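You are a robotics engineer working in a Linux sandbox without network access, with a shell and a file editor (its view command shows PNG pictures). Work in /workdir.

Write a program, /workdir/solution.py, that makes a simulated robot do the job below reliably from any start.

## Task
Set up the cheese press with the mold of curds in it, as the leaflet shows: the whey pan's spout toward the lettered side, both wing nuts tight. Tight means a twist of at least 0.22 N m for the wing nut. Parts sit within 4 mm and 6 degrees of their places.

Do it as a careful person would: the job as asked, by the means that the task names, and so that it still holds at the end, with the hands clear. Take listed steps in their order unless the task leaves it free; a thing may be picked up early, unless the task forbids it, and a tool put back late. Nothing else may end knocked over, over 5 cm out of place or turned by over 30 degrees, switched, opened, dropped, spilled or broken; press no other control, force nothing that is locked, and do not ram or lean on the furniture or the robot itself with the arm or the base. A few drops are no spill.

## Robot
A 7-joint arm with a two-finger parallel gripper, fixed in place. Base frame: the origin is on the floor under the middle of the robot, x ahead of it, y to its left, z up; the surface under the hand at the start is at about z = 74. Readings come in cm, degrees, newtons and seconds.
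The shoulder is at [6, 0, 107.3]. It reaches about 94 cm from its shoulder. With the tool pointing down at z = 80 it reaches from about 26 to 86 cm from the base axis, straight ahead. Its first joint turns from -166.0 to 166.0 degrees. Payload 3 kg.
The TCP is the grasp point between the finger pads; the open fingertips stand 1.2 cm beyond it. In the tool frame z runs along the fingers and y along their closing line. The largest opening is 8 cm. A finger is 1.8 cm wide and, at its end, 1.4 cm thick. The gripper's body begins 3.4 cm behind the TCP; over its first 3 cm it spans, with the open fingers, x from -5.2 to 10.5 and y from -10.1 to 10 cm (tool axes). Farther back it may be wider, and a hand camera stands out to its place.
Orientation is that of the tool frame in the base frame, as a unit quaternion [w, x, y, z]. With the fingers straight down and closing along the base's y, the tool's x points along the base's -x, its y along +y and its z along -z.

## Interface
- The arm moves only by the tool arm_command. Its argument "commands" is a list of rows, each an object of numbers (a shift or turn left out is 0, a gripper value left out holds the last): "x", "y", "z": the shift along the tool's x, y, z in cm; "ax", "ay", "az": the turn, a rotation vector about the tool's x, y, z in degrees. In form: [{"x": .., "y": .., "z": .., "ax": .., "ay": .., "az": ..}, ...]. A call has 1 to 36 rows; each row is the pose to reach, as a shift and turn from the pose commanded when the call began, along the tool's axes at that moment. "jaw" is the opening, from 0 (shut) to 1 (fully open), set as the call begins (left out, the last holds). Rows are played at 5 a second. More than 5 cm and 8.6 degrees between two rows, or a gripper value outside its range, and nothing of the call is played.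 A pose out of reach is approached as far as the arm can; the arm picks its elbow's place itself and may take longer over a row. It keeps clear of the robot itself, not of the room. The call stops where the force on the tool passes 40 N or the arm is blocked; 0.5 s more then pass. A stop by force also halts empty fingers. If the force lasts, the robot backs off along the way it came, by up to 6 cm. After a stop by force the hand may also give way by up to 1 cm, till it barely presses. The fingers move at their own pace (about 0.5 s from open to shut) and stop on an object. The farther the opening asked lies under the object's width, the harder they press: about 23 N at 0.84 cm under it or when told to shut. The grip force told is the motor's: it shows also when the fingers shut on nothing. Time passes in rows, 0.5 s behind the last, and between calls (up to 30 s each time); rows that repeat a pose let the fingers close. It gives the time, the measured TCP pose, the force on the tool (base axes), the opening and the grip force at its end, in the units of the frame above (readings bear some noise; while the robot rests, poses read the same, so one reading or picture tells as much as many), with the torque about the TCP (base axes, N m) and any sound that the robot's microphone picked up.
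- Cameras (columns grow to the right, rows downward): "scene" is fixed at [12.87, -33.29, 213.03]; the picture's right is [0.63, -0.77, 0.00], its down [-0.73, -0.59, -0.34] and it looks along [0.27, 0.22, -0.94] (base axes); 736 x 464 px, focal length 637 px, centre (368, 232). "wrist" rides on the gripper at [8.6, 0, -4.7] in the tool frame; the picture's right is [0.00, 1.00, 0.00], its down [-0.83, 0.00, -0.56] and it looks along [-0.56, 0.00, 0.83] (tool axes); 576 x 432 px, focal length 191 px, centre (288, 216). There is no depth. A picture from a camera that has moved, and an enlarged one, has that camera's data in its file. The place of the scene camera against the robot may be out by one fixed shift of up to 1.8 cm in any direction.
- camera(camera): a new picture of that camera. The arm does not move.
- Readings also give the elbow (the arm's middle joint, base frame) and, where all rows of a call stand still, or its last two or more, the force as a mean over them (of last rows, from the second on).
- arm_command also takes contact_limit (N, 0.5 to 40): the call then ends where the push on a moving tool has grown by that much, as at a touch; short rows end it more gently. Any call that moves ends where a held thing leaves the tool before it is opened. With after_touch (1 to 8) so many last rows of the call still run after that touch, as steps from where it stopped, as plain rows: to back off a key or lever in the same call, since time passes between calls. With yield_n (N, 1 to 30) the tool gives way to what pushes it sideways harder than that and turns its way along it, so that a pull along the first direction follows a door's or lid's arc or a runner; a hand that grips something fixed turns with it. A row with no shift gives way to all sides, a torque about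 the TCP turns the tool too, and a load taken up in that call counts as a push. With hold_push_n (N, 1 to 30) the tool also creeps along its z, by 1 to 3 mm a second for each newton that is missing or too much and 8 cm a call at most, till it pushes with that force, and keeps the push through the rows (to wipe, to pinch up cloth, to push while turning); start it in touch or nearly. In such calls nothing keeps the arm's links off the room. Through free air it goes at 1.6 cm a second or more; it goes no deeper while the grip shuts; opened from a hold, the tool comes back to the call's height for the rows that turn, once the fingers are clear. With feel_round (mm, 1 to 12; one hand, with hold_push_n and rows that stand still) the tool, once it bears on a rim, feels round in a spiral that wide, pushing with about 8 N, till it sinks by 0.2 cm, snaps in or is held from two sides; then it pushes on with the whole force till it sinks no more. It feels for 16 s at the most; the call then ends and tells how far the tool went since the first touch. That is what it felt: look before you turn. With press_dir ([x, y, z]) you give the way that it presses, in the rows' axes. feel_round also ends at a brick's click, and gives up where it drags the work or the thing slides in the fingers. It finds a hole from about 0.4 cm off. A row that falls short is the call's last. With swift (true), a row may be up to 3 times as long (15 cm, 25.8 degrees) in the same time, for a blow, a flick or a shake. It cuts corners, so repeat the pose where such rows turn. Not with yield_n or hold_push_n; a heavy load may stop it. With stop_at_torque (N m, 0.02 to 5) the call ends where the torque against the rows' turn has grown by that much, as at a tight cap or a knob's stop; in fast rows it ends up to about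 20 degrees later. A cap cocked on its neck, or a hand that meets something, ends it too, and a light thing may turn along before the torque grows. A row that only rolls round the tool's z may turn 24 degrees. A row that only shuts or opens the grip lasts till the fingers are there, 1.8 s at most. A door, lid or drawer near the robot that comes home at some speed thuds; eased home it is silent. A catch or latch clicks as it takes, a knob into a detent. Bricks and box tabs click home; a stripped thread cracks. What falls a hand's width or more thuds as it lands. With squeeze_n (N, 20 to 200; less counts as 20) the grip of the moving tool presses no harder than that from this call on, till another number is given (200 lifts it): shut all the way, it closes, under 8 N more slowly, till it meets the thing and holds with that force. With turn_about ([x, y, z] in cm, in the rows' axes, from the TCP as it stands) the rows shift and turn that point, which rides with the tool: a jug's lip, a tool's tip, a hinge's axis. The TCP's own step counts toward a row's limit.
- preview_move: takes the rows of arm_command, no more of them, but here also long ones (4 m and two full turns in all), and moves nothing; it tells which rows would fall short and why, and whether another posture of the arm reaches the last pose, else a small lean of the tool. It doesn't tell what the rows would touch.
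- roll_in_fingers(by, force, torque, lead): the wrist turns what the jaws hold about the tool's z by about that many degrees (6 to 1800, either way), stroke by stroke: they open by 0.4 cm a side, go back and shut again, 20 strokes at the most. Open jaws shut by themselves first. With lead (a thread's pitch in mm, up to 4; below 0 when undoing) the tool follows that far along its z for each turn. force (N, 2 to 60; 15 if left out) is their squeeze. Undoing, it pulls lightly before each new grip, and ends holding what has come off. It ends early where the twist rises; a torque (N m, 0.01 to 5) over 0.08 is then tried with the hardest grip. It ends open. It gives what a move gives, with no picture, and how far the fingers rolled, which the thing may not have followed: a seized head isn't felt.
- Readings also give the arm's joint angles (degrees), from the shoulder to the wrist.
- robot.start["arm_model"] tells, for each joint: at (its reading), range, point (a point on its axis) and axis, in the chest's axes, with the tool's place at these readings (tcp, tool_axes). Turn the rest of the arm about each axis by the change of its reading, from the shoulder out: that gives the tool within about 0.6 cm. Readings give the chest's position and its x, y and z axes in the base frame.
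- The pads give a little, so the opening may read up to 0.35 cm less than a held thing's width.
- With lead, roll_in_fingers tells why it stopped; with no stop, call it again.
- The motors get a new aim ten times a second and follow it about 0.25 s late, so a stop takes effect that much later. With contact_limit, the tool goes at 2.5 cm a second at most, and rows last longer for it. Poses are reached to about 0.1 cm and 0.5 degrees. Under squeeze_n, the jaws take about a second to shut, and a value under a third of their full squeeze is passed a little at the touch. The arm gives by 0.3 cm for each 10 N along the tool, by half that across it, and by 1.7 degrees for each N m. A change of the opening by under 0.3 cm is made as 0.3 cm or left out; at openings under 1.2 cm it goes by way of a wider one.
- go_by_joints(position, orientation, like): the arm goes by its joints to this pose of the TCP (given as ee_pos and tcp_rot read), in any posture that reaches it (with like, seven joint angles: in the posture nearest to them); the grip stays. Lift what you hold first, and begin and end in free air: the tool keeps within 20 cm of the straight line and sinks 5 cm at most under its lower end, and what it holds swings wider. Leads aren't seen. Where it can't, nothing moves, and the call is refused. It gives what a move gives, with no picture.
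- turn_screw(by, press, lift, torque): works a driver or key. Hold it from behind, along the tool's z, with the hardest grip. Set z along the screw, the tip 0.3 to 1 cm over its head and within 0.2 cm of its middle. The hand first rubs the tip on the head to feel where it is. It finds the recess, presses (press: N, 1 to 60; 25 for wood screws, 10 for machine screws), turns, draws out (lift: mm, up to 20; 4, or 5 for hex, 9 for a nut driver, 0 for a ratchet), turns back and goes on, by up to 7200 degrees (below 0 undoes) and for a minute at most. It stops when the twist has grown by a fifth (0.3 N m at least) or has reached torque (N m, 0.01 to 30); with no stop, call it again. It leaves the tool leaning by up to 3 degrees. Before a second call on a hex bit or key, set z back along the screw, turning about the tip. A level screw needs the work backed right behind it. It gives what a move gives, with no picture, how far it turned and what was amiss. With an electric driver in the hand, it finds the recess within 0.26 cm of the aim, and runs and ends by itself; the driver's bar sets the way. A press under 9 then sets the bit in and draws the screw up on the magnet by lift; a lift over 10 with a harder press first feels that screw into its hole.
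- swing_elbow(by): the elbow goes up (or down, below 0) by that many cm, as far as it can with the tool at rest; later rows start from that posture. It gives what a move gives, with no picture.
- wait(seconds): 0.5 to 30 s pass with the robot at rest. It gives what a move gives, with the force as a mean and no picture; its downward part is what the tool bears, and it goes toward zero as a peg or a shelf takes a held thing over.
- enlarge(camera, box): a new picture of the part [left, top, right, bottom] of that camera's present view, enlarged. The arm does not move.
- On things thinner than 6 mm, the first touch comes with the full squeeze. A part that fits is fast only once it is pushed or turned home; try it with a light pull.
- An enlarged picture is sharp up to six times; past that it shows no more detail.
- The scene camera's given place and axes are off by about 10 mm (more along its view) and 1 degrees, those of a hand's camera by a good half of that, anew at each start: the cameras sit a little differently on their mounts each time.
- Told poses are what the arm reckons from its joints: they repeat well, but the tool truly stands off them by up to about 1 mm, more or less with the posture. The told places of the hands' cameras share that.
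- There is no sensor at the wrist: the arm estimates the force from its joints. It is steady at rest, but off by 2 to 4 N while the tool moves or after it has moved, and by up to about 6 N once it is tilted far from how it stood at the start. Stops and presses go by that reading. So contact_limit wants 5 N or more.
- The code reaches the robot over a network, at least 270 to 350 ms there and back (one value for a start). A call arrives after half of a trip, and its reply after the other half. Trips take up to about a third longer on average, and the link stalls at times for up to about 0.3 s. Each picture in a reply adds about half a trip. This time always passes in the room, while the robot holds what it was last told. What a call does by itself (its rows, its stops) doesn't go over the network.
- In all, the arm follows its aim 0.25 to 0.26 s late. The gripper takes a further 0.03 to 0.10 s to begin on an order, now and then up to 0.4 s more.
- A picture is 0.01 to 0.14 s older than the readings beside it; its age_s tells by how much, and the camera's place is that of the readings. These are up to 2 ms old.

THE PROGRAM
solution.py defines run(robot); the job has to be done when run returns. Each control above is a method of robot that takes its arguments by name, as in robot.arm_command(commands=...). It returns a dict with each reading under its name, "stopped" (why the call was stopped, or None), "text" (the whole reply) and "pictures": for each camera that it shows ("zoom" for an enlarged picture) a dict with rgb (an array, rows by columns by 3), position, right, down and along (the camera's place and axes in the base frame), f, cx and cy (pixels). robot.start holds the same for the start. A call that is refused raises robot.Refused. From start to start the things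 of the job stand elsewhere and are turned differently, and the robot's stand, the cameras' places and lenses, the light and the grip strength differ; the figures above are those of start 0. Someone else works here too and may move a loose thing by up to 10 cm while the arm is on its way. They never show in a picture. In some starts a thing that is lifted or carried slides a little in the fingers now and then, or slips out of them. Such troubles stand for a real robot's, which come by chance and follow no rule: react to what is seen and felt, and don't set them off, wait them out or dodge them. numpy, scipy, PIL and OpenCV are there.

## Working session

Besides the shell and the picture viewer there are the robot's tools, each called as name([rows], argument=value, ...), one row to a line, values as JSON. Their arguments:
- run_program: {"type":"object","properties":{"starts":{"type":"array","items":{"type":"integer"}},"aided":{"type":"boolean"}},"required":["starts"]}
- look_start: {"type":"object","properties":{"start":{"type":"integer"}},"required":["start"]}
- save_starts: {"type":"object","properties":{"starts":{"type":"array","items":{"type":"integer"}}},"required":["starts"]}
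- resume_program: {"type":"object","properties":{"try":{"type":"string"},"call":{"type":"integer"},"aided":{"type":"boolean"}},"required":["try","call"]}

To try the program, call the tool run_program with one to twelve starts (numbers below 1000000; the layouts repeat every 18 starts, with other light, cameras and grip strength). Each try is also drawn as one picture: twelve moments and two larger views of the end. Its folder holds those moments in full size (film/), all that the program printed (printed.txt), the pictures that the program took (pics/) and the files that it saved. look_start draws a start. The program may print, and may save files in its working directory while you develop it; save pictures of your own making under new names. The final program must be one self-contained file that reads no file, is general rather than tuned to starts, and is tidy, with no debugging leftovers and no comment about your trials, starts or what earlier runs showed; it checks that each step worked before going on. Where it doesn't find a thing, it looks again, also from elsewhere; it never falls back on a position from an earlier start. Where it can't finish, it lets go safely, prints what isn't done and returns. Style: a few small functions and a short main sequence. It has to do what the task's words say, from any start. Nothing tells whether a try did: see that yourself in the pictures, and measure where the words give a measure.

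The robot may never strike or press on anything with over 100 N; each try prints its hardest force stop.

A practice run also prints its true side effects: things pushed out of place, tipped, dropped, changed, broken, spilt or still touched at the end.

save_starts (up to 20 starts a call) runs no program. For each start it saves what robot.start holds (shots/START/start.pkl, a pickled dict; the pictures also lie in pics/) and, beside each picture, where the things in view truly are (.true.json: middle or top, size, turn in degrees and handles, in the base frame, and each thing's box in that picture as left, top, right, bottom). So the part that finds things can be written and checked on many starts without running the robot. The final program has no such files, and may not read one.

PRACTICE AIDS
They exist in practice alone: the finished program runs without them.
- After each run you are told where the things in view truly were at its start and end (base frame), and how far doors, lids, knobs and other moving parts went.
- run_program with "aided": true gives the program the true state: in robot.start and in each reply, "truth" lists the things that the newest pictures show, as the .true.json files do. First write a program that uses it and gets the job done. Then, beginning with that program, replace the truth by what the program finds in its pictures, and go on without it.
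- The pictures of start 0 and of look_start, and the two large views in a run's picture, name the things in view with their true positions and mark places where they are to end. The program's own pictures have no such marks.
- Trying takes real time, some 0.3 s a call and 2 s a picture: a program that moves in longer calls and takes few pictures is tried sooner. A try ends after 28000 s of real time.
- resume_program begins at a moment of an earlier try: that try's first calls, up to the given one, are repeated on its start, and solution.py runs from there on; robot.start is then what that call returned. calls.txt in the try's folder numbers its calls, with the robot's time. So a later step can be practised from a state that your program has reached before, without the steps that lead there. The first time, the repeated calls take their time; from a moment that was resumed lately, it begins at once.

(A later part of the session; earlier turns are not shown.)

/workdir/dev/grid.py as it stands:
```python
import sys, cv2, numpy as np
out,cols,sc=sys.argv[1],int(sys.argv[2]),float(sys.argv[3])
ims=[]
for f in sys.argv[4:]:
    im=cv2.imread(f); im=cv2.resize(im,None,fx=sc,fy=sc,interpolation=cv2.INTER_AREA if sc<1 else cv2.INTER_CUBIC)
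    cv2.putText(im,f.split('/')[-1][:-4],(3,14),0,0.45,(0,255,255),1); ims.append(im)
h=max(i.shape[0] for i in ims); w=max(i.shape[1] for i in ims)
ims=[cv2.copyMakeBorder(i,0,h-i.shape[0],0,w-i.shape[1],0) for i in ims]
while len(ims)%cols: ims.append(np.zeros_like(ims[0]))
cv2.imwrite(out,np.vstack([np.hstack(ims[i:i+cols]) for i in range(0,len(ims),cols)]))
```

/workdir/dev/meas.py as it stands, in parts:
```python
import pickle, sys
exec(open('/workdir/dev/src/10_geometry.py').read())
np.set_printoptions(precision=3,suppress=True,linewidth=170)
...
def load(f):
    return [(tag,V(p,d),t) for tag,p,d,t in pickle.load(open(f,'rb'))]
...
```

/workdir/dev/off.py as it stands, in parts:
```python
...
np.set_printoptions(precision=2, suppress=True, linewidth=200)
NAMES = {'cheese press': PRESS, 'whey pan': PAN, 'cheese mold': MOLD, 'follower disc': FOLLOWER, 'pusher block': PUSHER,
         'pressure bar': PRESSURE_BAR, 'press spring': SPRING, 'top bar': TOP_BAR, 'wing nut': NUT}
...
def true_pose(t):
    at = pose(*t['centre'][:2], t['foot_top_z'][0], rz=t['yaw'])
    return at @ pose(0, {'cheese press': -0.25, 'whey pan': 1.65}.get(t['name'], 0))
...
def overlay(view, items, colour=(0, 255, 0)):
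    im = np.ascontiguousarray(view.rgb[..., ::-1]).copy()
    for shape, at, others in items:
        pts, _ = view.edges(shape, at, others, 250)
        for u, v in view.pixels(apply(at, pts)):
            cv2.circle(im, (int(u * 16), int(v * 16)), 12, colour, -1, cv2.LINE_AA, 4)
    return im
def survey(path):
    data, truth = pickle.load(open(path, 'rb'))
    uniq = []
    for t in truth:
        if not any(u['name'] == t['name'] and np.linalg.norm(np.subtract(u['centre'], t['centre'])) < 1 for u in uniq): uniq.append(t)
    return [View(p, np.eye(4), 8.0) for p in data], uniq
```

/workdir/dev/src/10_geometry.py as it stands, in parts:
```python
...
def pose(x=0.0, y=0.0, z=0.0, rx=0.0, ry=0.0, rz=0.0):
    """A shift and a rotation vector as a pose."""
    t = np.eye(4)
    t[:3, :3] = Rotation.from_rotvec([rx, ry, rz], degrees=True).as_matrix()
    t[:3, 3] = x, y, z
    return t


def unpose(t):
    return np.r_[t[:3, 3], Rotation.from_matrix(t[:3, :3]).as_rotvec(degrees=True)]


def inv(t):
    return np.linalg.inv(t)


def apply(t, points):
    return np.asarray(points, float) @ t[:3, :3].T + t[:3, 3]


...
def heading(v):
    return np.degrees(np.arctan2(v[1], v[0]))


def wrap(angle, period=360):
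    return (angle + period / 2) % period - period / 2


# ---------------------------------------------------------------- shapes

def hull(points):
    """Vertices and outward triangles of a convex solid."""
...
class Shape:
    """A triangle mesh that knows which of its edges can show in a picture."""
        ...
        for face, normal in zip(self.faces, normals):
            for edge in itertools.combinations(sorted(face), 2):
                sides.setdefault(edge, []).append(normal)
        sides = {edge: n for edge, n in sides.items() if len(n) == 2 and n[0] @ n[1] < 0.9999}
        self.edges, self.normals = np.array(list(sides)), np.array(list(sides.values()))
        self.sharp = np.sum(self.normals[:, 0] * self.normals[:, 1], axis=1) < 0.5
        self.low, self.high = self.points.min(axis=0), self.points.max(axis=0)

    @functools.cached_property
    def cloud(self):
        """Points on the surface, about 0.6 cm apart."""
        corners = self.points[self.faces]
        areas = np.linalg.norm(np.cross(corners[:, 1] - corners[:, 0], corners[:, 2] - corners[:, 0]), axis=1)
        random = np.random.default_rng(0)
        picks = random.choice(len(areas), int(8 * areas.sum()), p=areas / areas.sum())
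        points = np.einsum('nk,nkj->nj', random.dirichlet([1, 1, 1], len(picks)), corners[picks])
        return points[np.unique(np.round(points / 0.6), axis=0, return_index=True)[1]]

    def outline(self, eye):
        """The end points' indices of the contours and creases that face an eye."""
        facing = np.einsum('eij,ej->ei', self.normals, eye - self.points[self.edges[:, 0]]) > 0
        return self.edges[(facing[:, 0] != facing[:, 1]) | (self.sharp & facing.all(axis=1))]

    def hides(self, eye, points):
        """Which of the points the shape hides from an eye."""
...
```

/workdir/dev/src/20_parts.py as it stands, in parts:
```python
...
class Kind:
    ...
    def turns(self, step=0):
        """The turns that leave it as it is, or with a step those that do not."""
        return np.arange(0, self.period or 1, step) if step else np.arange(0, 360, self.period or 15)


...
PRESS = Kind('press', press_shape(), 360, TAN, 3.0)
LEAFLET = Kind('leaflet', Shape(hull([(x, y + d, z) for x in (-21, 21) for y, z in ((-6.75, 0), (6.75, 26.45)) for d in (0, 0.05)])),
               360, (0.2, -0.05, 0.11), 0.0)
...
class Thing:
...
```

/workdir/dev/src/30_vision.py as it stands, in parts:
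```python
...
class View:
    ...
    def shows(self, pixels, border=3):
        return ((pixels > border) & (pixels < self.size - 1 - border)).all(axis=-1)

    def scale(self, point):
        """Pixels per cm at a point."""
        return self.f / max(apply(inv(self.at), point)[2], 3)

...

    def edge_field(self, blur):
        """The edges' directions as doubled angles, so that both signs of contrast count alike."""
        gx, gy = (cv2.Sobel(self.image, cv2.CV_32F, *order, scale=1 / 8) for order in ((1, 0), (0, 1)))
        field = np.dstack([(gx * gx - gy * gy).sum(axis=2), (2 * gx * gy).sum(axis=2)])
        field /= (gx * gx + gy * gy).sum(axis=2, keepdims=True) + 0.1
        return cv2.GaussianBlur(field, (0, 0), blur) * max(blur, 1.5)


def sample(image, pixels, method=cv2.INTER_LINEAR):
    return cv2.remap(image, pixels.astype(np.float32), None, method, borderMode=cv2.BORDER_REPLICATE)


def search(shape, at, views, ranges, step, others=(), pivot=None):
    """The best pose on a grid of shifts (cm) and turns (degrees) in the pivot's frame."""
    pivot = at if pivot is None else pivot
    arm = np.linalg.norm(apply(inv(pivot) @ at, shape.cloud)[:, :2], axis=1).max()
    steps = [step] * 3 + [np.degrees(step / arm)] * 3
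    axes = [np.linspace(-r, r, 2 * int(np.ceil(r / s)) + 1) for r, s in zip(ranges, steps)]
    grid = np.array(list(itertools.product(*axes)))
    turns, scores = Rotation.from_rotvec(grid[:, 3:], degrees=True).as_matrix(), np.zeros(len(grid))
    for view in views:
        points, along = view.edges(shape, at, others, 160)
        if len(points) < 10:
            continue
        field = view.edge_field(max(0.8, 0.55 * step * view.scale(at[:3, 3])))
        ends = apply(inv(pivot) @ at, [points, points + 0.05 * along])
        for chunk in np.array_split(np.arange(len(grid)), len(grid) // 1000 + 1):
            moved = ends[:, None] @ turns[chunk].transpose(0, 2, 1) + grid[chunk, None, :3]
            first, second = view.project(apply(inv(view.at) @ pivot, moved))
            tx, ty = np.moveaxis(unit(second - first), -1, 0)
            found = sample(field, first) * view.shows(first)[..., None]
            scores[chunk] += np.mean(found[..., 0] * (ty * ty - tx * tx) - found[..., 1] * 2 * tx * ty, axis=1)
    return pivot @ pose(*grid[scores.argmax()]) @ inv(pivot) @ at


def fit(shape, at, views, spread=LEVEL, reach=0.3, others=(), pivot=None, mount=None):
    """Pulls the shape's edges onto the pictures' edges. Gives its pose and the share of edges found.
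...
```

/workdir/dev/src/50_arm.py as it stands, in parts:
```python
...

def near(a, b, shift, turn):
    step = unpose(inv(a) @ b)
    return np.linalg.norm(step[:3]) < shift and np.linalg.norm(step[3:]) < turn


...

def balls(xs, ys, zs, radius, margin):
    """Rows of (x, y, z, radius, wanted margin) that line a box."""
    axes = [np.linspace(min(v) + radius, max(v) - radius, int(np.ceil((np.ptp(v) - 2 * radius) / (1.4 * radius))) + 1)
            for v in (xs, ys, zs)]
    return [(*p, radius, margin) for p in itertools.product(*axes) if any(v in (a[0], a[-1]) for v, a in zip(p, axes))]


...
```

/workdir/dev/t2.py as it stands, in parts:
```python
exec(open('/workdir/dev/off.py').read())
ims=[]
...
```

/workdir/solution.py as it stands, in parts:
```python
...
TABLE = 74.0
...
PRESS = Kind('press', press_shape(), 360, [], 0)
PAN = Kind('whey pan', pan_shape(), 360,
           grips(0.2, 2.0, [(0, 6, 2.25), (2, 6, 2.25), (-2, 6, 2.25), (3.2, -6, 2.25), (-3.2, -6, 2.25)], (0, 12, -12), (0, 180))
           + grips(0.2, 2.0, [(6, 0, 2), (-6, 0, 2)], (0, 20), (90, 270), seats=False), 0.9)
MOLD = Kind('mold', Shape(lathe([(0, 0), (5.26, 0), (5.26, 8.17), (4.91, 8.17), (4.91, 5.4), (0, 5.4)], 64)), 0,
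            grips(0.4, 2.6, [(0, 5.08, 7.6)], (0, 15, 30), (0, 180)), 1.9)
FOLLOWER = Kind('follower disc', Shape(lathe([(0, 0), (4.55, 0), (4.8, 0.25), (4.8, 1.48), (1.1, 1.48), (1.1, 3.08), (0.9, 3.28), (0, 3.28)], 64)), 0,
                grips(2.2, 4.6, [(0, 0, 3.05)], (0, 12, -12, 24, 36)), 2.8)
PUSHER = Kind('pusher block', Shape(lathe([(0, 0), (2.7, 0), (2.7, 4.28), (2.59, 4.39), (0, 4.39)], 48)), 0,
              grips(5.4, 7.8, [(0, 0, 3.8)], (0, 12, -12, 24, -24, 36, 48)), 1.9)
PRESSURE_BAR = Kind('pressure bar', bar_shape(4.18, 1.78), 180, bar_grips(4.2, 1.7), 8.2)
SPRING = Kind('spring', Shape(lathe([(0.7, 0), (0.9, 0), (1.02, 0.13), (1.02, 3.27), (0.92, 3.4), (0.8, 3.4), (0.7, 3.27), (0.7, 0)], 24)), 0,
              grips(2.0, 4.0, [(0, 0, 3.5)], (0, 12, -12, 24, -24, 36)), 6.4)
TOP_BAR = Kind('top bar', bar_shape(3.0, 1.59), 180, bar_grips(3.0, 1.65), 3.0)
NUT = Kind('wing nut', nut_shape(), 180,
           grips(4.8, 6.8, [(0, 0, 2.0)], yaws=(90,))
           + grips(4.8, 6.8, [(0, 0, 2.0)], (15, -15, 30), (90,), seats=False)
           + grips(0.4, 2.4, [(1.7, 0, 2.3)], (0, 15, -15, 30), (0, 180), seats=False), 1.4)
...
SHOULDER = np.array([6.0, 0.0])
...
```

View /workdir/dev/a.png

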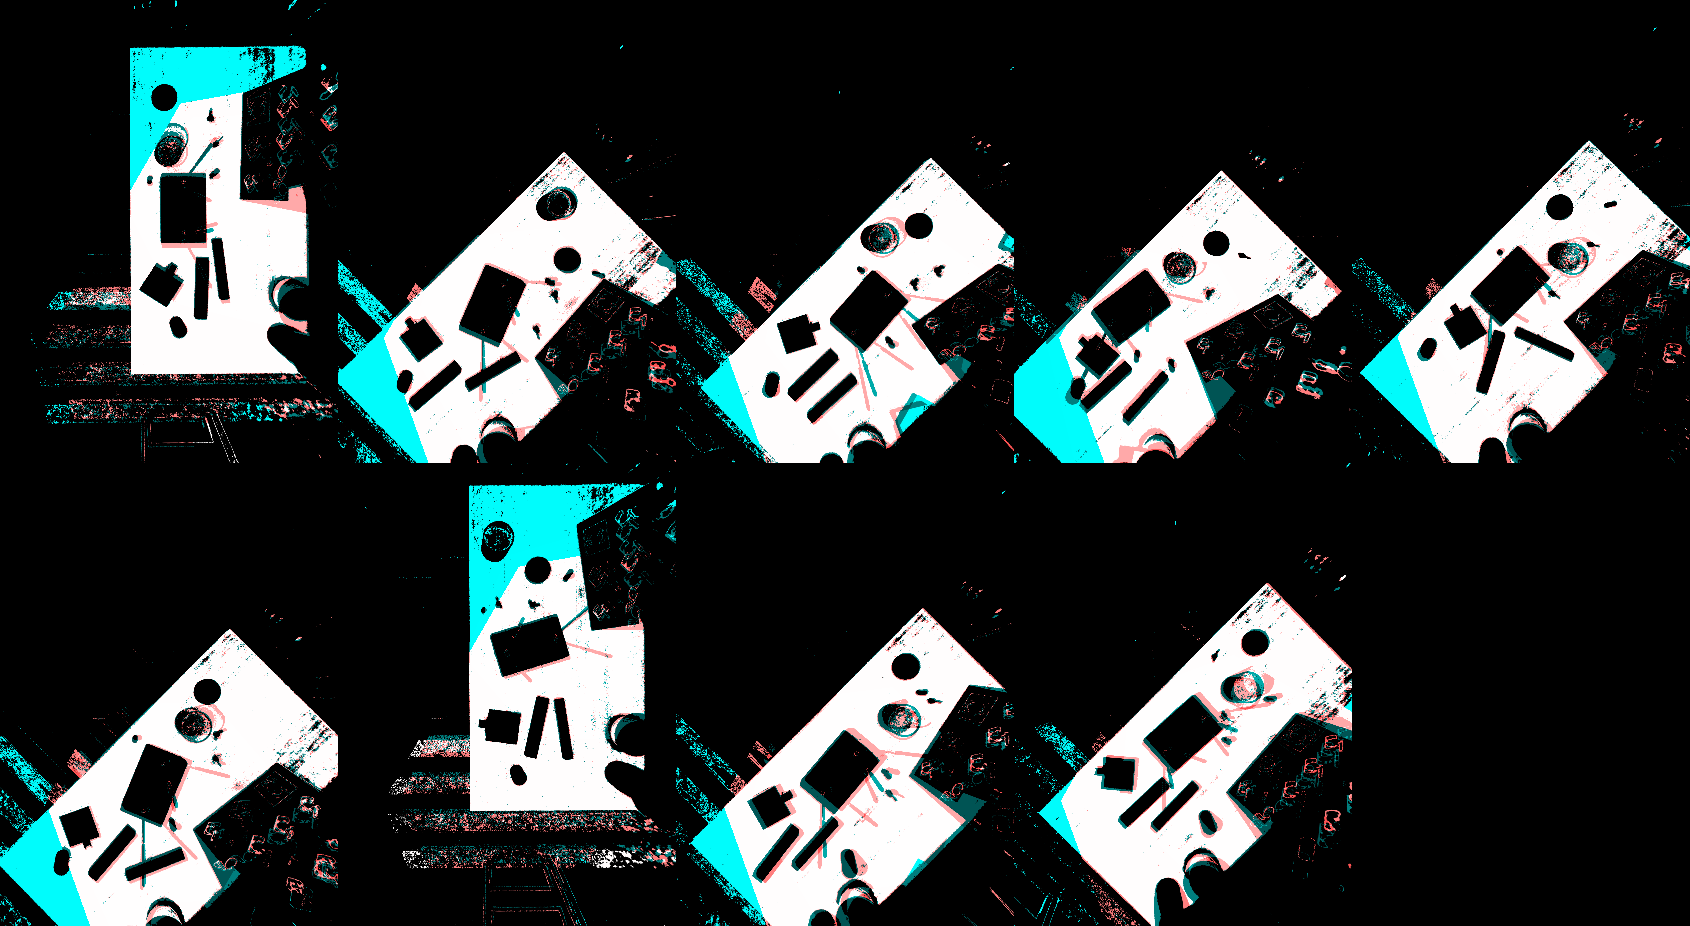

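```bash
cd /workdir && cat > dev/src/40_find.py <<'EOF'


# ---------------------------------------------------------------- finding things on the table

CELL = 0.4
CHART = np.dstack(np.meshgrid(np.arange(-30, 115, CELL), np.arange(-80, 110, CELL)))
AWAY = np.linalg.norm(CHART - SHOULDER, axis=2)


def paint(mask, pixels, faces):
    for corners in (16 * pixels[faces].clip(-5000, 5000)).astype(np.int32):
        cv2.fillConvexPoly(mask, corners, 1, shift=4)
    return mask


def widened(mask, cells):
    return cv2.distanceTransform(np.uint8(mask == 0), cv2.DIST_L2, 5) <= cells


def chart_pixels(view, level):
    return view.pixels(np.dstack([CHART, np.full(AWAY.shape, TABLE + level)]))


def tints(view):
    """The picture's colours against the table's, which is the commonest one near the hand."""
    logs = np.log(cv2.GaussianBlur(view.rgb, (0, 0), 1) + np.float32(8)) @ np.float32([[1 / 3, 1, 0], [1 / 3, -1, -1], [1 / 3, 0, 1]])
    pixels = chart_pixels(view, 0)
    nearby = view.shows(pixels) & (AWAY > 35) & (AWAY < 80) & (np.linalg.norm(CHART - view.tool[:2, 3], axis=2) < 50)
    found = sample(logs, pixels)[nearby][::20]
    tree = cKDTree(found[:, 1:])
    commonest = found[tree.query_ball_point(found[:, 1:], 0.02, return_length=True).argmax(), 1:]
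    return logs - np.median(found[tree.query_ball_point(commonest, 0.03)], axis=0)


def likeness(colours, tint):
    """How much (0 to 1) the colours are like a tint, or like its blend with the table's."""
    size = np.hypot(*tint[1:])
    share = colours[..., 1:] @ tint[1:] / size ** 2
    aside = np.linalg.norm(colours[..., 1:] - share[..., None] * tint[1:], axis=-1)
    return (np.clip(np.minimum(2 * share - 0.5, 4.5 - 2 * share), 0, 1)
            * np.exp(-(aside / (0.02 + 0.3 * size)) ** 2 - ((colours[..., 0] - tint[0]) / 0.7) ** 4))


def bareness(colours):
    return np.clip(2 - np.linalg.norm(colours[..., 1:], axis=-1) / 0.03, 0, 1) * (np.abs(colours[..., 0] + 0.1) < 0.55)


class Survey:
    """What wide pictures show of the table, apart from the hand and the things that are known."""

    def __init__(self, views, known):
        self.views, self.known, self.tints = views, [], [tints(view) for view in views]
        self.covers = [paint(np.zeros(view.rgb.shape[:2], np.uint8), view.pixels(apply(view.tool, view.hand.points)), view.hand.faces)
                       for view in views]
        bare = np.uint8(cv2.blur(self.chart(bareness, 0), (9, 9)) > 0.7)
        patch = max(cv2.findContours(bare, cv2.RETR_EXTERNAL, cv2.CHAIN_APPROX_SIMPLE)[0], key=cv2.contourArea, default=np.int32([[[0, 0]]]))
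        self.top = widened(cv2.fillConvexPoly(0 * bare, cv2.convexHull(patch), 1), 3)
        for thing in known:
            self.explain(thing)

    def explain(self, thing):
        self.known.append((thing.kind.shape, thing.at))
        for view, cover in zip(self.views, self.covers):
            own = paint(0 * cover, view.pixels(apply(thing.at, thing.kind.shape.points)), thing.kind.shape.faces)
            cover |= cv2.dilate(own, np.ones((7, 7)))

    def mean(self, measure, pixels, unseen=0.0, axis=()):
        """A measure of the colours at each picture's pixels, as a mean over the pictures that show them."""
        total, count = 0.01 * unseen, 0.01
        for view, tint, cover, where in zip(self.views, self.tints, self.covers, pixels):
            shown = view.shows(where) * (sample(cover, where) == 0)
            total, count = total + np.sum(measure(sample(tint, where)) * shown, axis), count + np.sum(shown, axis)
        return np.float32(total / count)

    def chart(self, measure, level, unseen=0.0):
        return self.mean(measure, [chart_pixels(view, level) for view in self.views], unseen)

    def guesses(self, kind):
        """Poses at which a footprint is filled with the kind's colour and has bare table round it."""
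        alike = self.chart(lambda colours: likeness(colours, kind.tint), kind.level) * self.top
        bare = self.chart(bareness, kind.level, 0.8)
        half, gap = int((np.abs(kind.shape.points[:, :2]).max() * 1.2 + kind.level + 3) / CELL), 0.5 + 0.7 * kind.level
        found, best = [], []
        for turn in kind.turns(5 if half > 30 else 20):
            corners = apply(pose(rz=turn), kind.shape.points)[:, :2] / CELL + half
            inside = paint(np.zeros((2 * half + 1,) * 2, np.uint8), corners, kind.shape.faces)
            ring = widened(inside, (gap + 1.5) / CELL) & ~widened(inside, gap / CELL)
            score = cv2.filter2D(alike, -1, inside / inside.sum()) * cv2.filter2D(bare, -1, ring / ring.sum()) * (AWAY < 102)
            peaks = (score == cv2.dilate(score, np.ones((9, 9)))) & (score > 0.12)
            found += [(value, pose(*place, TABLE, rz=turn)) for value, place in zip(score[peaks], CHART[peaks])]
        found.sort(key=lambda guess: -guess[0])
        for value, at in found[:200]:
            if value > 0.6 * found[0][0] and not any(near(at, other, 3.5, 45 if kind.period == 360 else 999) for other in best):
                best.append(at)
        return best[:5]

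    def colour_share(self, kind, at):
        cloud = kind.shape.cloud[::len(kind.shape.cloud) // 300 + 1]
        pixels = [view.pixels(apply(at, cloud)) - 1e4 * kind.shape.hides(apply(inv(at), view.at[:3, 3]), cloud)[:, None] for view in self.views]
        return self.mean(lambda colours: likeness(colours, kind.tint), [p[None] for p in pixels], axis=None)

    def find(self, kind):
        """The surest thing of a kind that is not yet known, or None."""
        best, thing = 0.18, None
        for at in self.guesses(kind):
            at, quality = locate(kind, at, self.views, 3.0 if kind is LEAFLET else 1.0 + 0.4 * kind.level,
                                 7 if kind.shape.high[0] > 5 else 30, self.known)
            score = quality * self.colour_share(kind, at)
            if quality > 0.33 and score > best:
                best, thing = score, Thing(kind, at)
        if thing:
            self.explain(thing)
        return thing

    def scenery(self):
        """Points on walls along the table's far edges, and on whatever else of some size stands on it."""
        rim = cv2.findContours(np.uint8(self.top), cv2.RETR_EXTERNAL, cv2.CHAIN_APPROX_NONE)[0][0][::4, 0]
        rim = CHART[rim[:, 1], rim[:, 0]]
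        along = np.roll(rim, 2, axis=0) - np.roll(rim, -2, axis=0)
        walls = rim[rim[:, 0] * along[:, 1] > rim[:, 1] * along[:, 0]]
        foreign = np.uint8((self.chart(bareness, 0, 1) < 0.3) & ~widened(~self.top, 8) & (AWAY > 40))
        clutter = CHART[::4, ::4][widened(cv2.erode(foreign, np.ones((13, 13))), 6 / CELL)[::4, ::4]]
        return np.vstack([np.c_[places, np.full(len(places), TABLE + z)] for places, top in ((walls, 70), (clutter, 12))
                          for z in np.arange(0, top, 1.6)])
EOF
python3 - <<'EOF'
p='/workdir/dev/src/30_vision.py'; s=open(p).read()
a=s.index("    def edge_field"); b=s.index("def sample(")
s=s[:a]+'''    @functools.cached_property
    def edge_field(self):
        """The edges' directions as doubled angles, so that both signs of contrast count alike."""
        gx, gy = (cv2.Sobel(self.image, cv2.CV_32F, *order, scale=1 / 8) for order in ((1, 0), (0, 1)))
        field = np.dstack([(gx * gx - gy * gy).sum(axis=2), (2 * gx * gy).sum(axis=2)])
        return field / ((gx * gx + gy * gy).sum(axis=2, keepdims=True) + 0.1)


'''+s[b:]
s=s.replace("        field = view.edge_field(max(0.8, 0.55 * step * view.scale(at[:3, 3])))\n","        blur = max(0.8, 0.55 * step * view.scale(at[:3, 3]))\n        field = cv2.GaussianBlur(view.edge_field, (0, 0), blur) * max(blur, 1.5)\n")
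open(p,'w').write(s)
p='/workdir/dev/src/50_arm.py'; s=open(p).read()
a=s.index("def near("); b=s.index("def balls(")
blk=s[a:b]; s=s[:a]+s[b:]
open(p,'w').write(s)
p='/workdir/dev/src/10_geometry.py'; s=open(p).read()
s=s.replace("# ---------------------------------------------------------------- shapes",blk+"# ---------------------------------------------------------------- shapes")
open(p,'w').write(s)
EOF
cat > dev/t3.py <<'EOF'
exec(open('/workdir/dev/off.py').read())
import time
def err(k,at,T):
    ts=[true_pose(t) for t in T if NAMES.get(t['name']) is k]
    if not ts: return f'({at[0,3]:.0f},{at[1,3]:.0f},{heading(at[:2,0]):.0f})'
    t=min(ts,key=lambda t:np.linalg.norm(t[:2,3]-at[:2,3])); d=np.linalg.norm(t[:2,3]-at[:2,3]); a=abs(wrap(heading(at[:2,0])-heading(t[:2,0]),k.period or 1e-9))
    return f'ok' if d<2 and a<12 else f'FLIP' if d<2.5 else 'NO'
LOG=[]
_l=locate
def locate(*a):
    r=_l(*a); LOG.append([r[1],r[0]]); return r
_c=Survey.colour_share
def cs(s,k,at):
    r=_c(s,k,at); LOG[-1].append(r); return r
Survey.colour_share=cs
def rep(S,k,T):
    LOG.clear(); th=S.find(k)
    L=sorted(LOG,key=lambda l:-l[0]*l[2])[:2]
    return th,f"{k.name[:5]}"+('' if th else '!!NONE')+' '+'|'.join(f'{q:.2f}/{c:.2f}{err(k,at,T)}' for q,at,c in L)
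for f in sys.argv[1:]:
    V,T=survey(f); t0=time.time()
    out=[rep(Survey(V[:1],[]),PRESS,T)[1]]
    mount=np.eye(4)
    at=true_pose(next(t for t in T if t['name']=='cheese press'))
    at=search(PRESS.shape,at,V,[1.5,1.5,0,0,0,4],0.4)
    for reach in 1.2,0.3: at,q=fit(PRESS.shape,at,V,[.05,.05,0,0,0,1],reach,mount=mount)
    known=[Thing(PRESS,at)]; S=Survey(V[:3],known)
    for k in [LEAFLET,PAN,MOLD,PRESSURE_BAR,TOP_BAR,FOLLOWER,PUSHER,NUT,NUT,SPRING,SPRING,SPRING,NUT]:
        th,s=rep(S,k,T); out.append(s)
        if th: known.append(th)
    print(f,round(time.time()-t0),'s;',';  '.join(out))
    sc=S.scenery(); pickle.dump(dict(scenery=sc,things=[(t.kind.name,t.at) for t in known],top=S.top),open(f.replace('sv_','found_'),'wb'))
    im=sample(V[0].rgb,chart_pixels(V[0],0))[...,::-1].copy(); im[~S.top]//=2
    for pts,c in [(sc,(0,0,255))]+[(apply(t.at,t.kind.shape.cloud[::7]),(0,255,0)) for t in known]:
        ij=((pts[:,:2]-CHART[0,0])/CELL).astype(int); ij=ij[(ij>=0).all(1)&(ij<AWAY.shape[::-1]).all(1)]; im[ij[:,1],ij[:,0]]=c
    cv2.imwrite(f.replace('sv_','map_').replace('pkl','png'),im)
EOF
export OMP_NUM_THREADS=1; python3 dev/t3.py dev/sv_{18,19,20,21,22}.pkl > /tmp/o1 2>&1 & python3 dev/t3.py dev/sv_{23,24,25,26}.pkl > /tmp/o2 2>&1; wait; cat /tmp/o1 /tmp/o2; python3 dev/grid.py dev/a.png 5 1 dev/map_*.png
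```

```text
dev/sv_18.pkl 25 s; press 0.85/0.82ok|0.58/0.69FLIP;  leafl 0.57/0.80(78,-22,-88)|0.45/0.69(78,-26,92);  whey  0.81/0.86ok|0.75/0.82FLIP;  mold 0.88/0.58ok|0.14/0.56NO;  press 0.81/0.79ok;  top b 1.00/0.71ok;  follo 0.84/0.94ok;  pushe 1.00/0.67ok;  wing  0.84/0.68ok|0.83/0.66ok;  wing  0.83/0.66ok;  sprin 0.83/0.77ok|0.54/0.66ok;  sprin 0.54/0.66ok|0.17/0.90NO;  sprin!!NONE 0.17/0.90NO|0.11/0.89NO;  wing !!NONE 
dev/sv_19.pkl 23 s; press 0.67/0.79ok|0.61/0.78FLIP;  leafl 0.53/0.77(74,53,-49)|0.51/0.73(77,49,-48);  whey  0.62/0.83ok|0.59/0.78FLIP;  mold 0.88/0.66ok|0.08/0.80NO;  press 0.88/0.78ok;  top b 0.90/0.69ok;  follo 0.76/0.91ok;  pushe 0.77/0.53ok;  wing  0.85/0.69ok|0.90/0.65ok;  wing  0.90/0.65ok;  sprin 0.64/0.72ok|0.58/0.63ok;  sprin 0.58/0.63ok;  sprin 0.38/0.73NO|0.36/0.50NO;  wing !!NONE 
dev/sv_20.pkl 24 s; press 0.72/0.82ok|0.58/0.84FLIP;  leafl 0.51/0.80(90,43,-36)|0.45/0.76(89,46,-36);  whey  0.73/0.82ok|0.70/0.77FLIP;  mold 0.91/0.62ok|0.15/0.47NO;  press 0.97/0.73ok;  top b 0.99/0.67ok;  follo 0.82/0.91ok;  pushe 1.00/0.55ok;  wing  0.87/0.53ok|0.88/0.52ok;  wing  0.88/0.52ok;  sprin 0.91/0.79ok|0.67/0.70ok;  sprin 0.67/0.70ok|0.37/0.86NO;  sprin 0.37/0.86NO|0.43/0.53NO;  wing !!NONE 
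dev/sv_21.pkl 23 s; press 0.52/0.78ok|0.45/0.68FLIP;  leafl 0.53/0.79(66,55,-27)|0.36/0.74(64,56,-27);  whey  0.74/0.81ok|0.69/0.78FLIP;  mold 0.85/0.52ok|0.17/0.46NO;  press 0.97/0.67ok;  top b 0.99/0.80ok;  follo 0.79/0.91ok;  pushe 1.00/0.45ok;  wing  0.92/0.68ok|0.85/0.65ok;  wing  0.85/0.65ok;  sprin 0.89/0.82ok|0.83/0.79ok;  sprin 0.83/0.79ok|0.29/0.65NO;  sprin!!NONE 0.29/0.65NO|0.14/0.90NO;  wing !!NONE 
dev/sv_22.pkl 24 s; press 0.79/0.81ok|0.61/0.69FLIP;  leafl 0.55/0.81(79,39,-42)|0.54/0.81(79,39,-42);  whey  0.75/0.83ok|0.70/0.78FLIP;  mold 0.90/0.57ok|0.14/0.45NO;  press 0.90/0.80ok;  top b 0.99/0.68ok;  follo 0.81/0.94ok;  pushe 0.97/0.58ok;  wing  0.90/0.63ok|0.88/0.62ok;  wing  0.88/0.62ok;  sprin 0.60/0.71ok|0.63/0.55ok;  sprin 0.63/0.55ok|0.17/0.97NO;  sprin!!NONE 0.17/0.97NO|0.12/0.92NO;  wing !!NONE 
dev/sv_23.pkl 24 s; press 0.73/0.83ok|0.55/0.74FLIP;  leafl 0.57/0.72(74,57,-39)|0.51/0.74(70,61,-39);  whey  0.76/0.78ok|0.69/0.76FLIP;  mold 0.92/0.54ok|0.21/0.31NO;  press 0.97/0.77ok;  top b 1.00/0.69ok;  follo 0.82/0.91ok;  pushe 1.00/0.56ok;  wing  0.91/0.70ok|0.91/0.69ok;  wing  0.91/0.69ok;  sprin 0.73/0.75ok|0.75/0.61ok;  sprin 0.75/0.61ok|0.34/0.68NO;  sprin 0.36/0.77NO|0.34/0.68NO;  wing !!NONE 
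dev/sv_24.pkl 24 s; press 0.86/0.82ok|0.65/0.79FLIP;  leafl 0.60/0.74(81,-36,-98)|0.52/0.81(80,-35,-98);  whey  0.81/0.87ok|0.74/0.80FLIP;  mold 0.92/0.64ok|0.12/0.49NO;  press 0.95/0.74ok;  top b 0.99/0.72ok;  follo 0.88/0.92ok;  pushe 0.96/0.66ok;  wing  0.90/0.74ok|0.91/0.64ok;  wing  0.91/0.64ok;  sprin 0.63/0.78ok|0.73/0.54ok;  sprin 0.73/0.54ok|0.41/0.77NO;  sprin 0.41/0.77NO|0.29/0.83NO;  wing !!NONE 
dev/sv_25.pkl 23 s; press 0.47/0.83ok|0.40/0.80FLIP;  leafl 0.36/0.77(84,34,-57)|0.32/0.63(80,41,-57);  whey  0.69/0.82ok|0.65/0.78FLIP;  mold 0.86/0.60ok|0.16/0.47NO;  press 0.94/0.73ok;  top b 0.99/0.69ok;  follo 0.77/0.94ok;  pushe 0.93/0.57ok;  wing  0.91/0.69ok|0.91/0.65ok;  wing  0.91/0.65ok;  sprin 0.82/0.79ok|0.55/0.69ok;  sprin 0.55/0.69ok|0.29/0.79NO;  sprin!!NONE 0.29/0.79NO|0.18/0.73NO;  wing !!NONE 
dev/sv_26.pkl 24 s; press 0.90/0.81ok|0.74/0.79FLIP;  leafl 0.60/0.76(81,41,-49)|0.52/0.66(73,50,-49);  whey  0.84/0.82ok|0.79/0.77FLIP;  mold 0.87/0.60ok|0.13/0.53NO;  press 0.96/0.74ok;  top b 0.99/0.74ok;  follo 0.81/0.93ok;  pushe 1.00/0.64ok;  wing  0.92/0.72ok|0.93/0.70ok;  wing  0.93/0.70ok;  sprin 0.78/0.77ok|0.75/0.76ok;  sprin 0.75/0.76ok|0.44/0.87NO;  sprin 0.44/0.87NO|0.29/0.86NO;  wing !!NONE 
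```

View /workdir/dev/a.png

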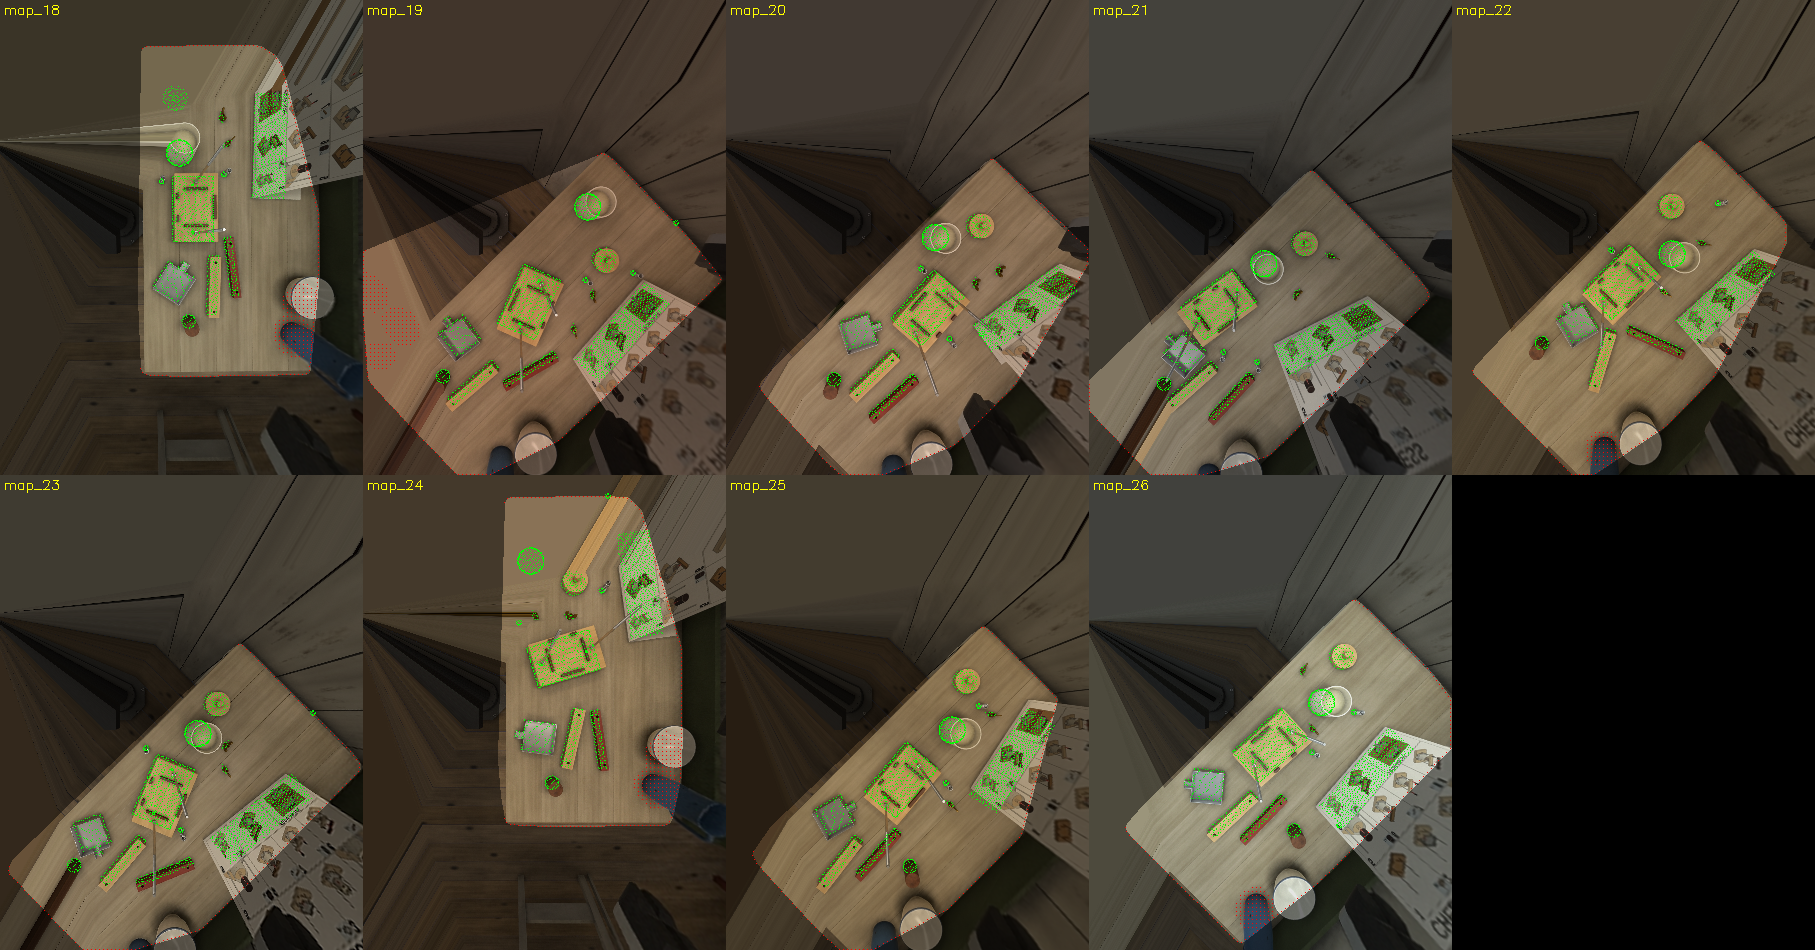

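```bash
cd /workdir && cat > dev/t2.py <<'EOF'
exec(open('/workdir/dev/off.py').read())
def make(p):
    w,d,h,z0=p
    return Shape(hull([(x, y + e, z) for x in (-w, w) for y, z in ((-d, z0), (d, h)) for e in (0, 0.05)]))
ims=[]
for n in 18,22,24,26:
    V,T=survey(f'dev/sv_{n}.pkl'); F=pickle.load(open(f'dev/found_{n}.pkl','rb'))['things']
    mount=np.eye(4); at=true_pose(next(t for t in T if t['name']=='cheese press'))
    at=search(PRESS.shape,at,V,[1.5,1.5,0,0,0,4],0.4)
    for reach in 1.2,0.3: at,q=fit(PRESS.shape,at,V,[.05,.05,0,0,0,1],reach,mount=mount)
    at=dict(F)['leaflet']; foot=at@pose(0,-6.75); best=(0,)
    for d in 5.5,6,6.75,7.5,8.2,9:
        p=[21,d,np.sqrt(29.7**2-4*d*d),0]
        a,q=fit(make(p),foot@pose(0,d),V[:4],[1,1,0,0,0,2],0.6)
        best=max(best,(q,d,a),key=lambda b:b[0]); print(d,round(q,2),end='; ')
    q,d,a=best; p=[21,d,np.sqrt(29.7**2-4*d*d),0]
    b,q=fit(make(p),a,V[:4],[1,1,1,3,1,2],0.6); print('free',unpose(inv(a)@b),q)
    if n in(18,24): ims.append(cv2.resize(overlay(V[3],[(make(p),b,())]),None,fx=.5,fy=.5,interpolation=cv2.INTER_AREA))
cv2.imwrite('dev/a.png',np.hstack(ims))
EOF
python3 dev/t2.py
```

```text
5.5 0.53; 6 0.48; 6.75 0.56; 7.5 0.67; 8.2 0.52; 9 0.5; free [ 0.01 -0.11  0.31  1.37 -0.55 -0.25] 0.7898119688034058
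5.5 0.48; 6 0.48; 6.75 0.53; 7.5 0.59; 8.2 0.51; 9 0.47; free [-0.06 -0.07  0.14  0.55  0.51  0.59] 0.6702201962471008
5.5 0.55; 6 0.6; 6.75 0.51; 7.5 0.62; 8.2 0.47; 9 0.44; free [-0.48 -0.56  0.55  0.56  0.4   1.02] 0.7769085168838501
5.5 0.53; 6 0.58; 6.75 0.6; 7.5 0.39; 8.2 0.4; 9 0.39; free [-0.15 -0.56  0.1  -2.86  0.49  1.2 ] 0.6496184468269348
```

View /workdir/dev/a.png

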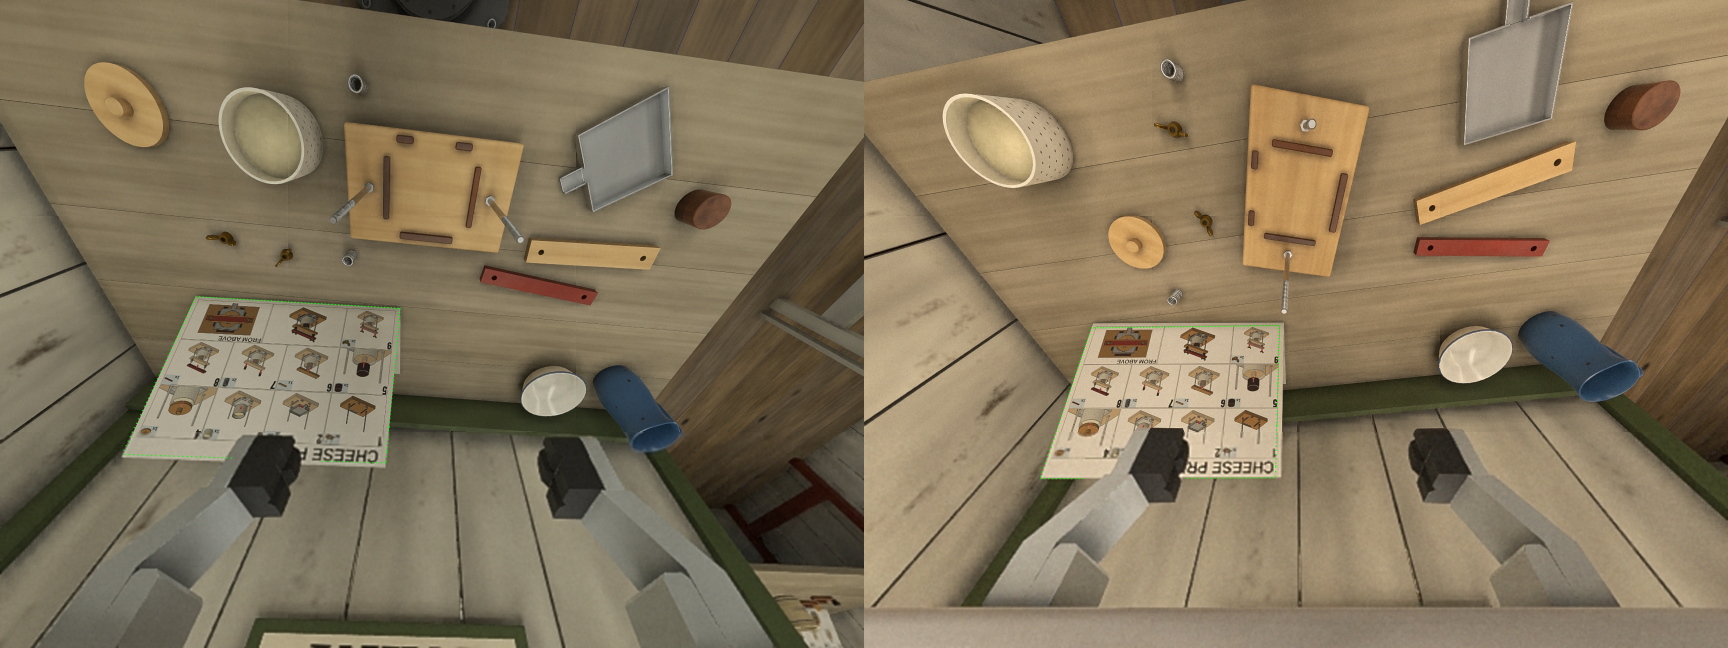

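```bash
cd /workdir && python3 - <<'EOF'
p='/workdir/dev/src/20_parts.py'; s=open(p).read()
s=s.replace("((-6.75, 0), (6.75, 26.45))","((-7.4, 0.15), (7.4, 26.3))")
open(p,'w').write(s)
p='/workdir/dev/src/40_find.py'; s=open(p).read()
a=s.index("        bare = np.uint8(cv2.blur"); b=s.index("        for thing in known:")
s=s[:a]+'''        self.top = main_patch(cv2.blur(self.chart(bareness, 0), (9, 9)) > 0.7)
'''+s[b:]
s=s.replace('''class Survey:''','''def main_patch(mask):
    """The convex hull of a mask's largest patch, less its thin runners."""
    outlines = cv2.findContours(np.uint8(mask), cv2.RETR_EXTERNAL, cv2.CHAIN_APPROX_SIMPLE)[0]
    patch = cv2.fillPoly(np.zeros(mask.shape, np.uint8), sorted(outlines, key=cv2.contourArea)[-1:], 1)
    core = cv2.findNonZero(np.uint8(~widened(patch == 0, 6 / CELL)))
    return mask if core is None else widened(cv2.fillConvexPoly(0 * patch, cv2.convexHull(core), 1), 6.8 / CELL)


class Survey:''')
s=s.replace("kind.level) * self.top\n","kind.level) * ~widened(~self.top, 1.5 / CELL)\n")
s=s.replace('''if value > 0.6 * found[0][0] and not any(near(at, other, 3.5, 45 if kind.period == 360 else 999) for other in best):
                best.append(at)''','''if value > 0.6 * found[0][0] and not any(near(at, other, 3.5, 45 if kind.period == 360 else 999) for _, other in best):
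                best.append((value, at))''')
s=s.replace("for at in self.guesses(kind):","for value, at in self.guesses(kind):")
s=s.replace("score = quality * self.colour_share(kind, at)","score = quality * self.colour_share(kind, at) * value ** 0.5").replace("best, thing = 0.18, None","best, thing = 0.12, None")
s=s.replace("& (AWAY > 40))","& (AWAY > 55))")
open(p,'w').write(s)
p='/workdir/dev/t3.py'; s=open(p).read()
s=s.replace("def rep(S,k,T):\n    LOG.clear(); th=S.find(k)","_g=Survey.guesses\nG=[]\ndef gs(s,k):\n    G[:]=_g(s,k); return list(G)\nSurvey.guesses=gs\ndef rep(S,k,T):\n    LOG.clear(); th=S.find(k)\n    for l,g in zip(LOG,G): l[2]*=g[0]**.5*l[0]")
s=s.replace("key=lambda l:-l[0]*l[2]","key=lambda l:-l[2]")
open(p,'w').write(s)
EOF
export OMP_NUM_THREADS=1; python3 dev/t3.py dev/sv_{18,19,20,21,22}.pkl > /tmp/o1 2>&1 & python3 dev/t3.py dev/sv_{23,24,25,26}.pkl > /tmp/o2 2>&1; wait; cat /tmp/o1 /tmp/o2 | python3 -c "
import sys
for l in sys.stdin:
    p=l.strip().split(';  '); print(p[0][7:],p[1],' '.join(x.split()[-1].split('|')[0] for x in p[2:-2]),p[-2],p[-1]) if len(p)>3 else print(l)"; python3 dev/grid.py dev/a.png 5 0.8 dev/map_*.png
```

```text
18.pkl 23 s; press 0.85/0.60ok|0.58/0.35FLIP leafl 0.63/0.31(79,-22,-88)|0.43/0.20(77,-22,92) 0.81/0.68ok 0.88/0.31ok 0.81/0.62ok 1.00/0.65ok 0.84/0.77ok 1.00/0.62ok 0.84/0.45ok 0.83/0.39ok 0.83/0.56ok 0.54/0.29ok sprin!!NONE 0.11/0.09NO|0.10/0.07NO wing !!NONE
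19.pkl 22 s; press 0.67/0.49ok|0.61/0.44FLIP leafl 0.57/0.24(73,52,-48)|0.33/0.14(71,55,-48) 0.62/0.50ok 0.88/0.36ok 0.88/0.67ok 0.90/0.58ok 0.76/0.67ok 0.77/0.34ok 0.90/0.43ok 0.85/0.42ok 0.64/0.41ok 0.58/0.31ok sprin!!NONE 0.18/0.02NO|0.16/0.02NO wing !!NONE
20.pkl 23 s; press 0.72/0.53ok|0.58/0.44FLIP leafl 0.33/0.14(88,45,-36)|0.28/0.12(90,44,144) 0.73/0.58ok 0.91/0.30ok 0.97/0.68ok 0.99/0.61ok 0.82/0.72ok 1.00/0.46ok 0.87/0.32ok 0.88/0.31ok 0.91/0.62ok 0.67/0.39ok sprin!!NONE 0.27/0.16NO|0.22/0.14NO wing !!NONE
21.pkl 23 s; press 0.54/0.29ok|0.45/0.21FLIP leafl 0.61/0.30(66,54,-27)|0.36/0.16(63,56,-27) 0.74/0.57ok 0.85/0.24ok 0.97/0.59ok 0.99/0.75ok 0.79/0.70ok 1.00/0.32ok 0.92/0.45ok 0.85/0.40ok 0.89/0.65ok 0.83/0.60ok sprin!!NONE 0.12/0.08NO|0.10/0.07NO wing !!NONE
22.pkl 24 s; press 0.79/0.55ok|0.61/0.36FLIP leafl 0.56/0.26(80,39,-42)|0.56/0.23(80,39,-42) 0.75/0.59ok 0.90/0.31ok 0.90/0.69ok 0.99/0.62ok 0.81/0.74ok 0.97/0.49ok 0.88/0.39ok 0.90/0.37ok 0.60/0.38ok 0.63/0.27ok sprin!!NONE 0.15/0.12NO|0.11/0.08NO wing !!NONE
23.pkl 24 s; press 0.73/0.54ok|0.55/0.36FLIP leafl 0.47/0.20(74,58,141)|0.45/0.18(76,55,-39) 0.76/0.56ok 0.92/0.29ok 0.97/0.72ok 1.00/0.62ok 0.82/0.73ok 1.00/0.47ok 0.91/0.48ok 0.91/0.47ok 0.73/0.50ok 0.75/0.38ok sprin 0.39/0.19NO|0.32/0.15NO wing !!NONE 0.29/0.07NO
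24.pkl 24 s; press 0.86/0.64ok|0.65/0.47FLIP leafl 0.64/0.28(80,-35,-98)|0.46/0.20(80,-38,82) 0.81/0.68ok 0.92/0.36ok 0.95/0.66ok 0.99/0.66ok 0.88/0.79ok 0.96/0.59ok 0.90/0.48ok 0.91/0.43ok 0.63/0.43ok 0.73/0.28ok sprin!!NONE 0.14/0.10NO|0.10/0.07NO wing !!NONE
25.pkl 23 s; press 0.47/0.35ok|0.40/0.29FLIP leafl 0.33/0.14(84,34,-57)|0.31/0.10(79,40,-57) 0.69/0.54ok 0.86/0.36ok 0.94/0.66ok 0.99/0.63ok 0.77/0.70ok 0.93/0.41ok 0.91/0.46ok 0.91/0.44ok 0.82/0.57ok 0.55/0.34ok sprin!!NONE 0.25/0.16NO wing !!NONE
26.pkl 23 s; press 0.90/0.63ok|0.74/0.51FLIP leafl 0.49/0.21(80,41,-49)|0.34/0.16(78,44,-49) 0.84/0.67ok 0.87/0.35ok 0.96/0.66ok 0.99/0.71ok 0.81/0.73ok 1.00/0.55ok 0.92/0.50ok 0.93/0.46ok 0.78/0.53ok 0.75/0.51ok sprin!!NONE 0.32/0.22NO wing !!NONE
```

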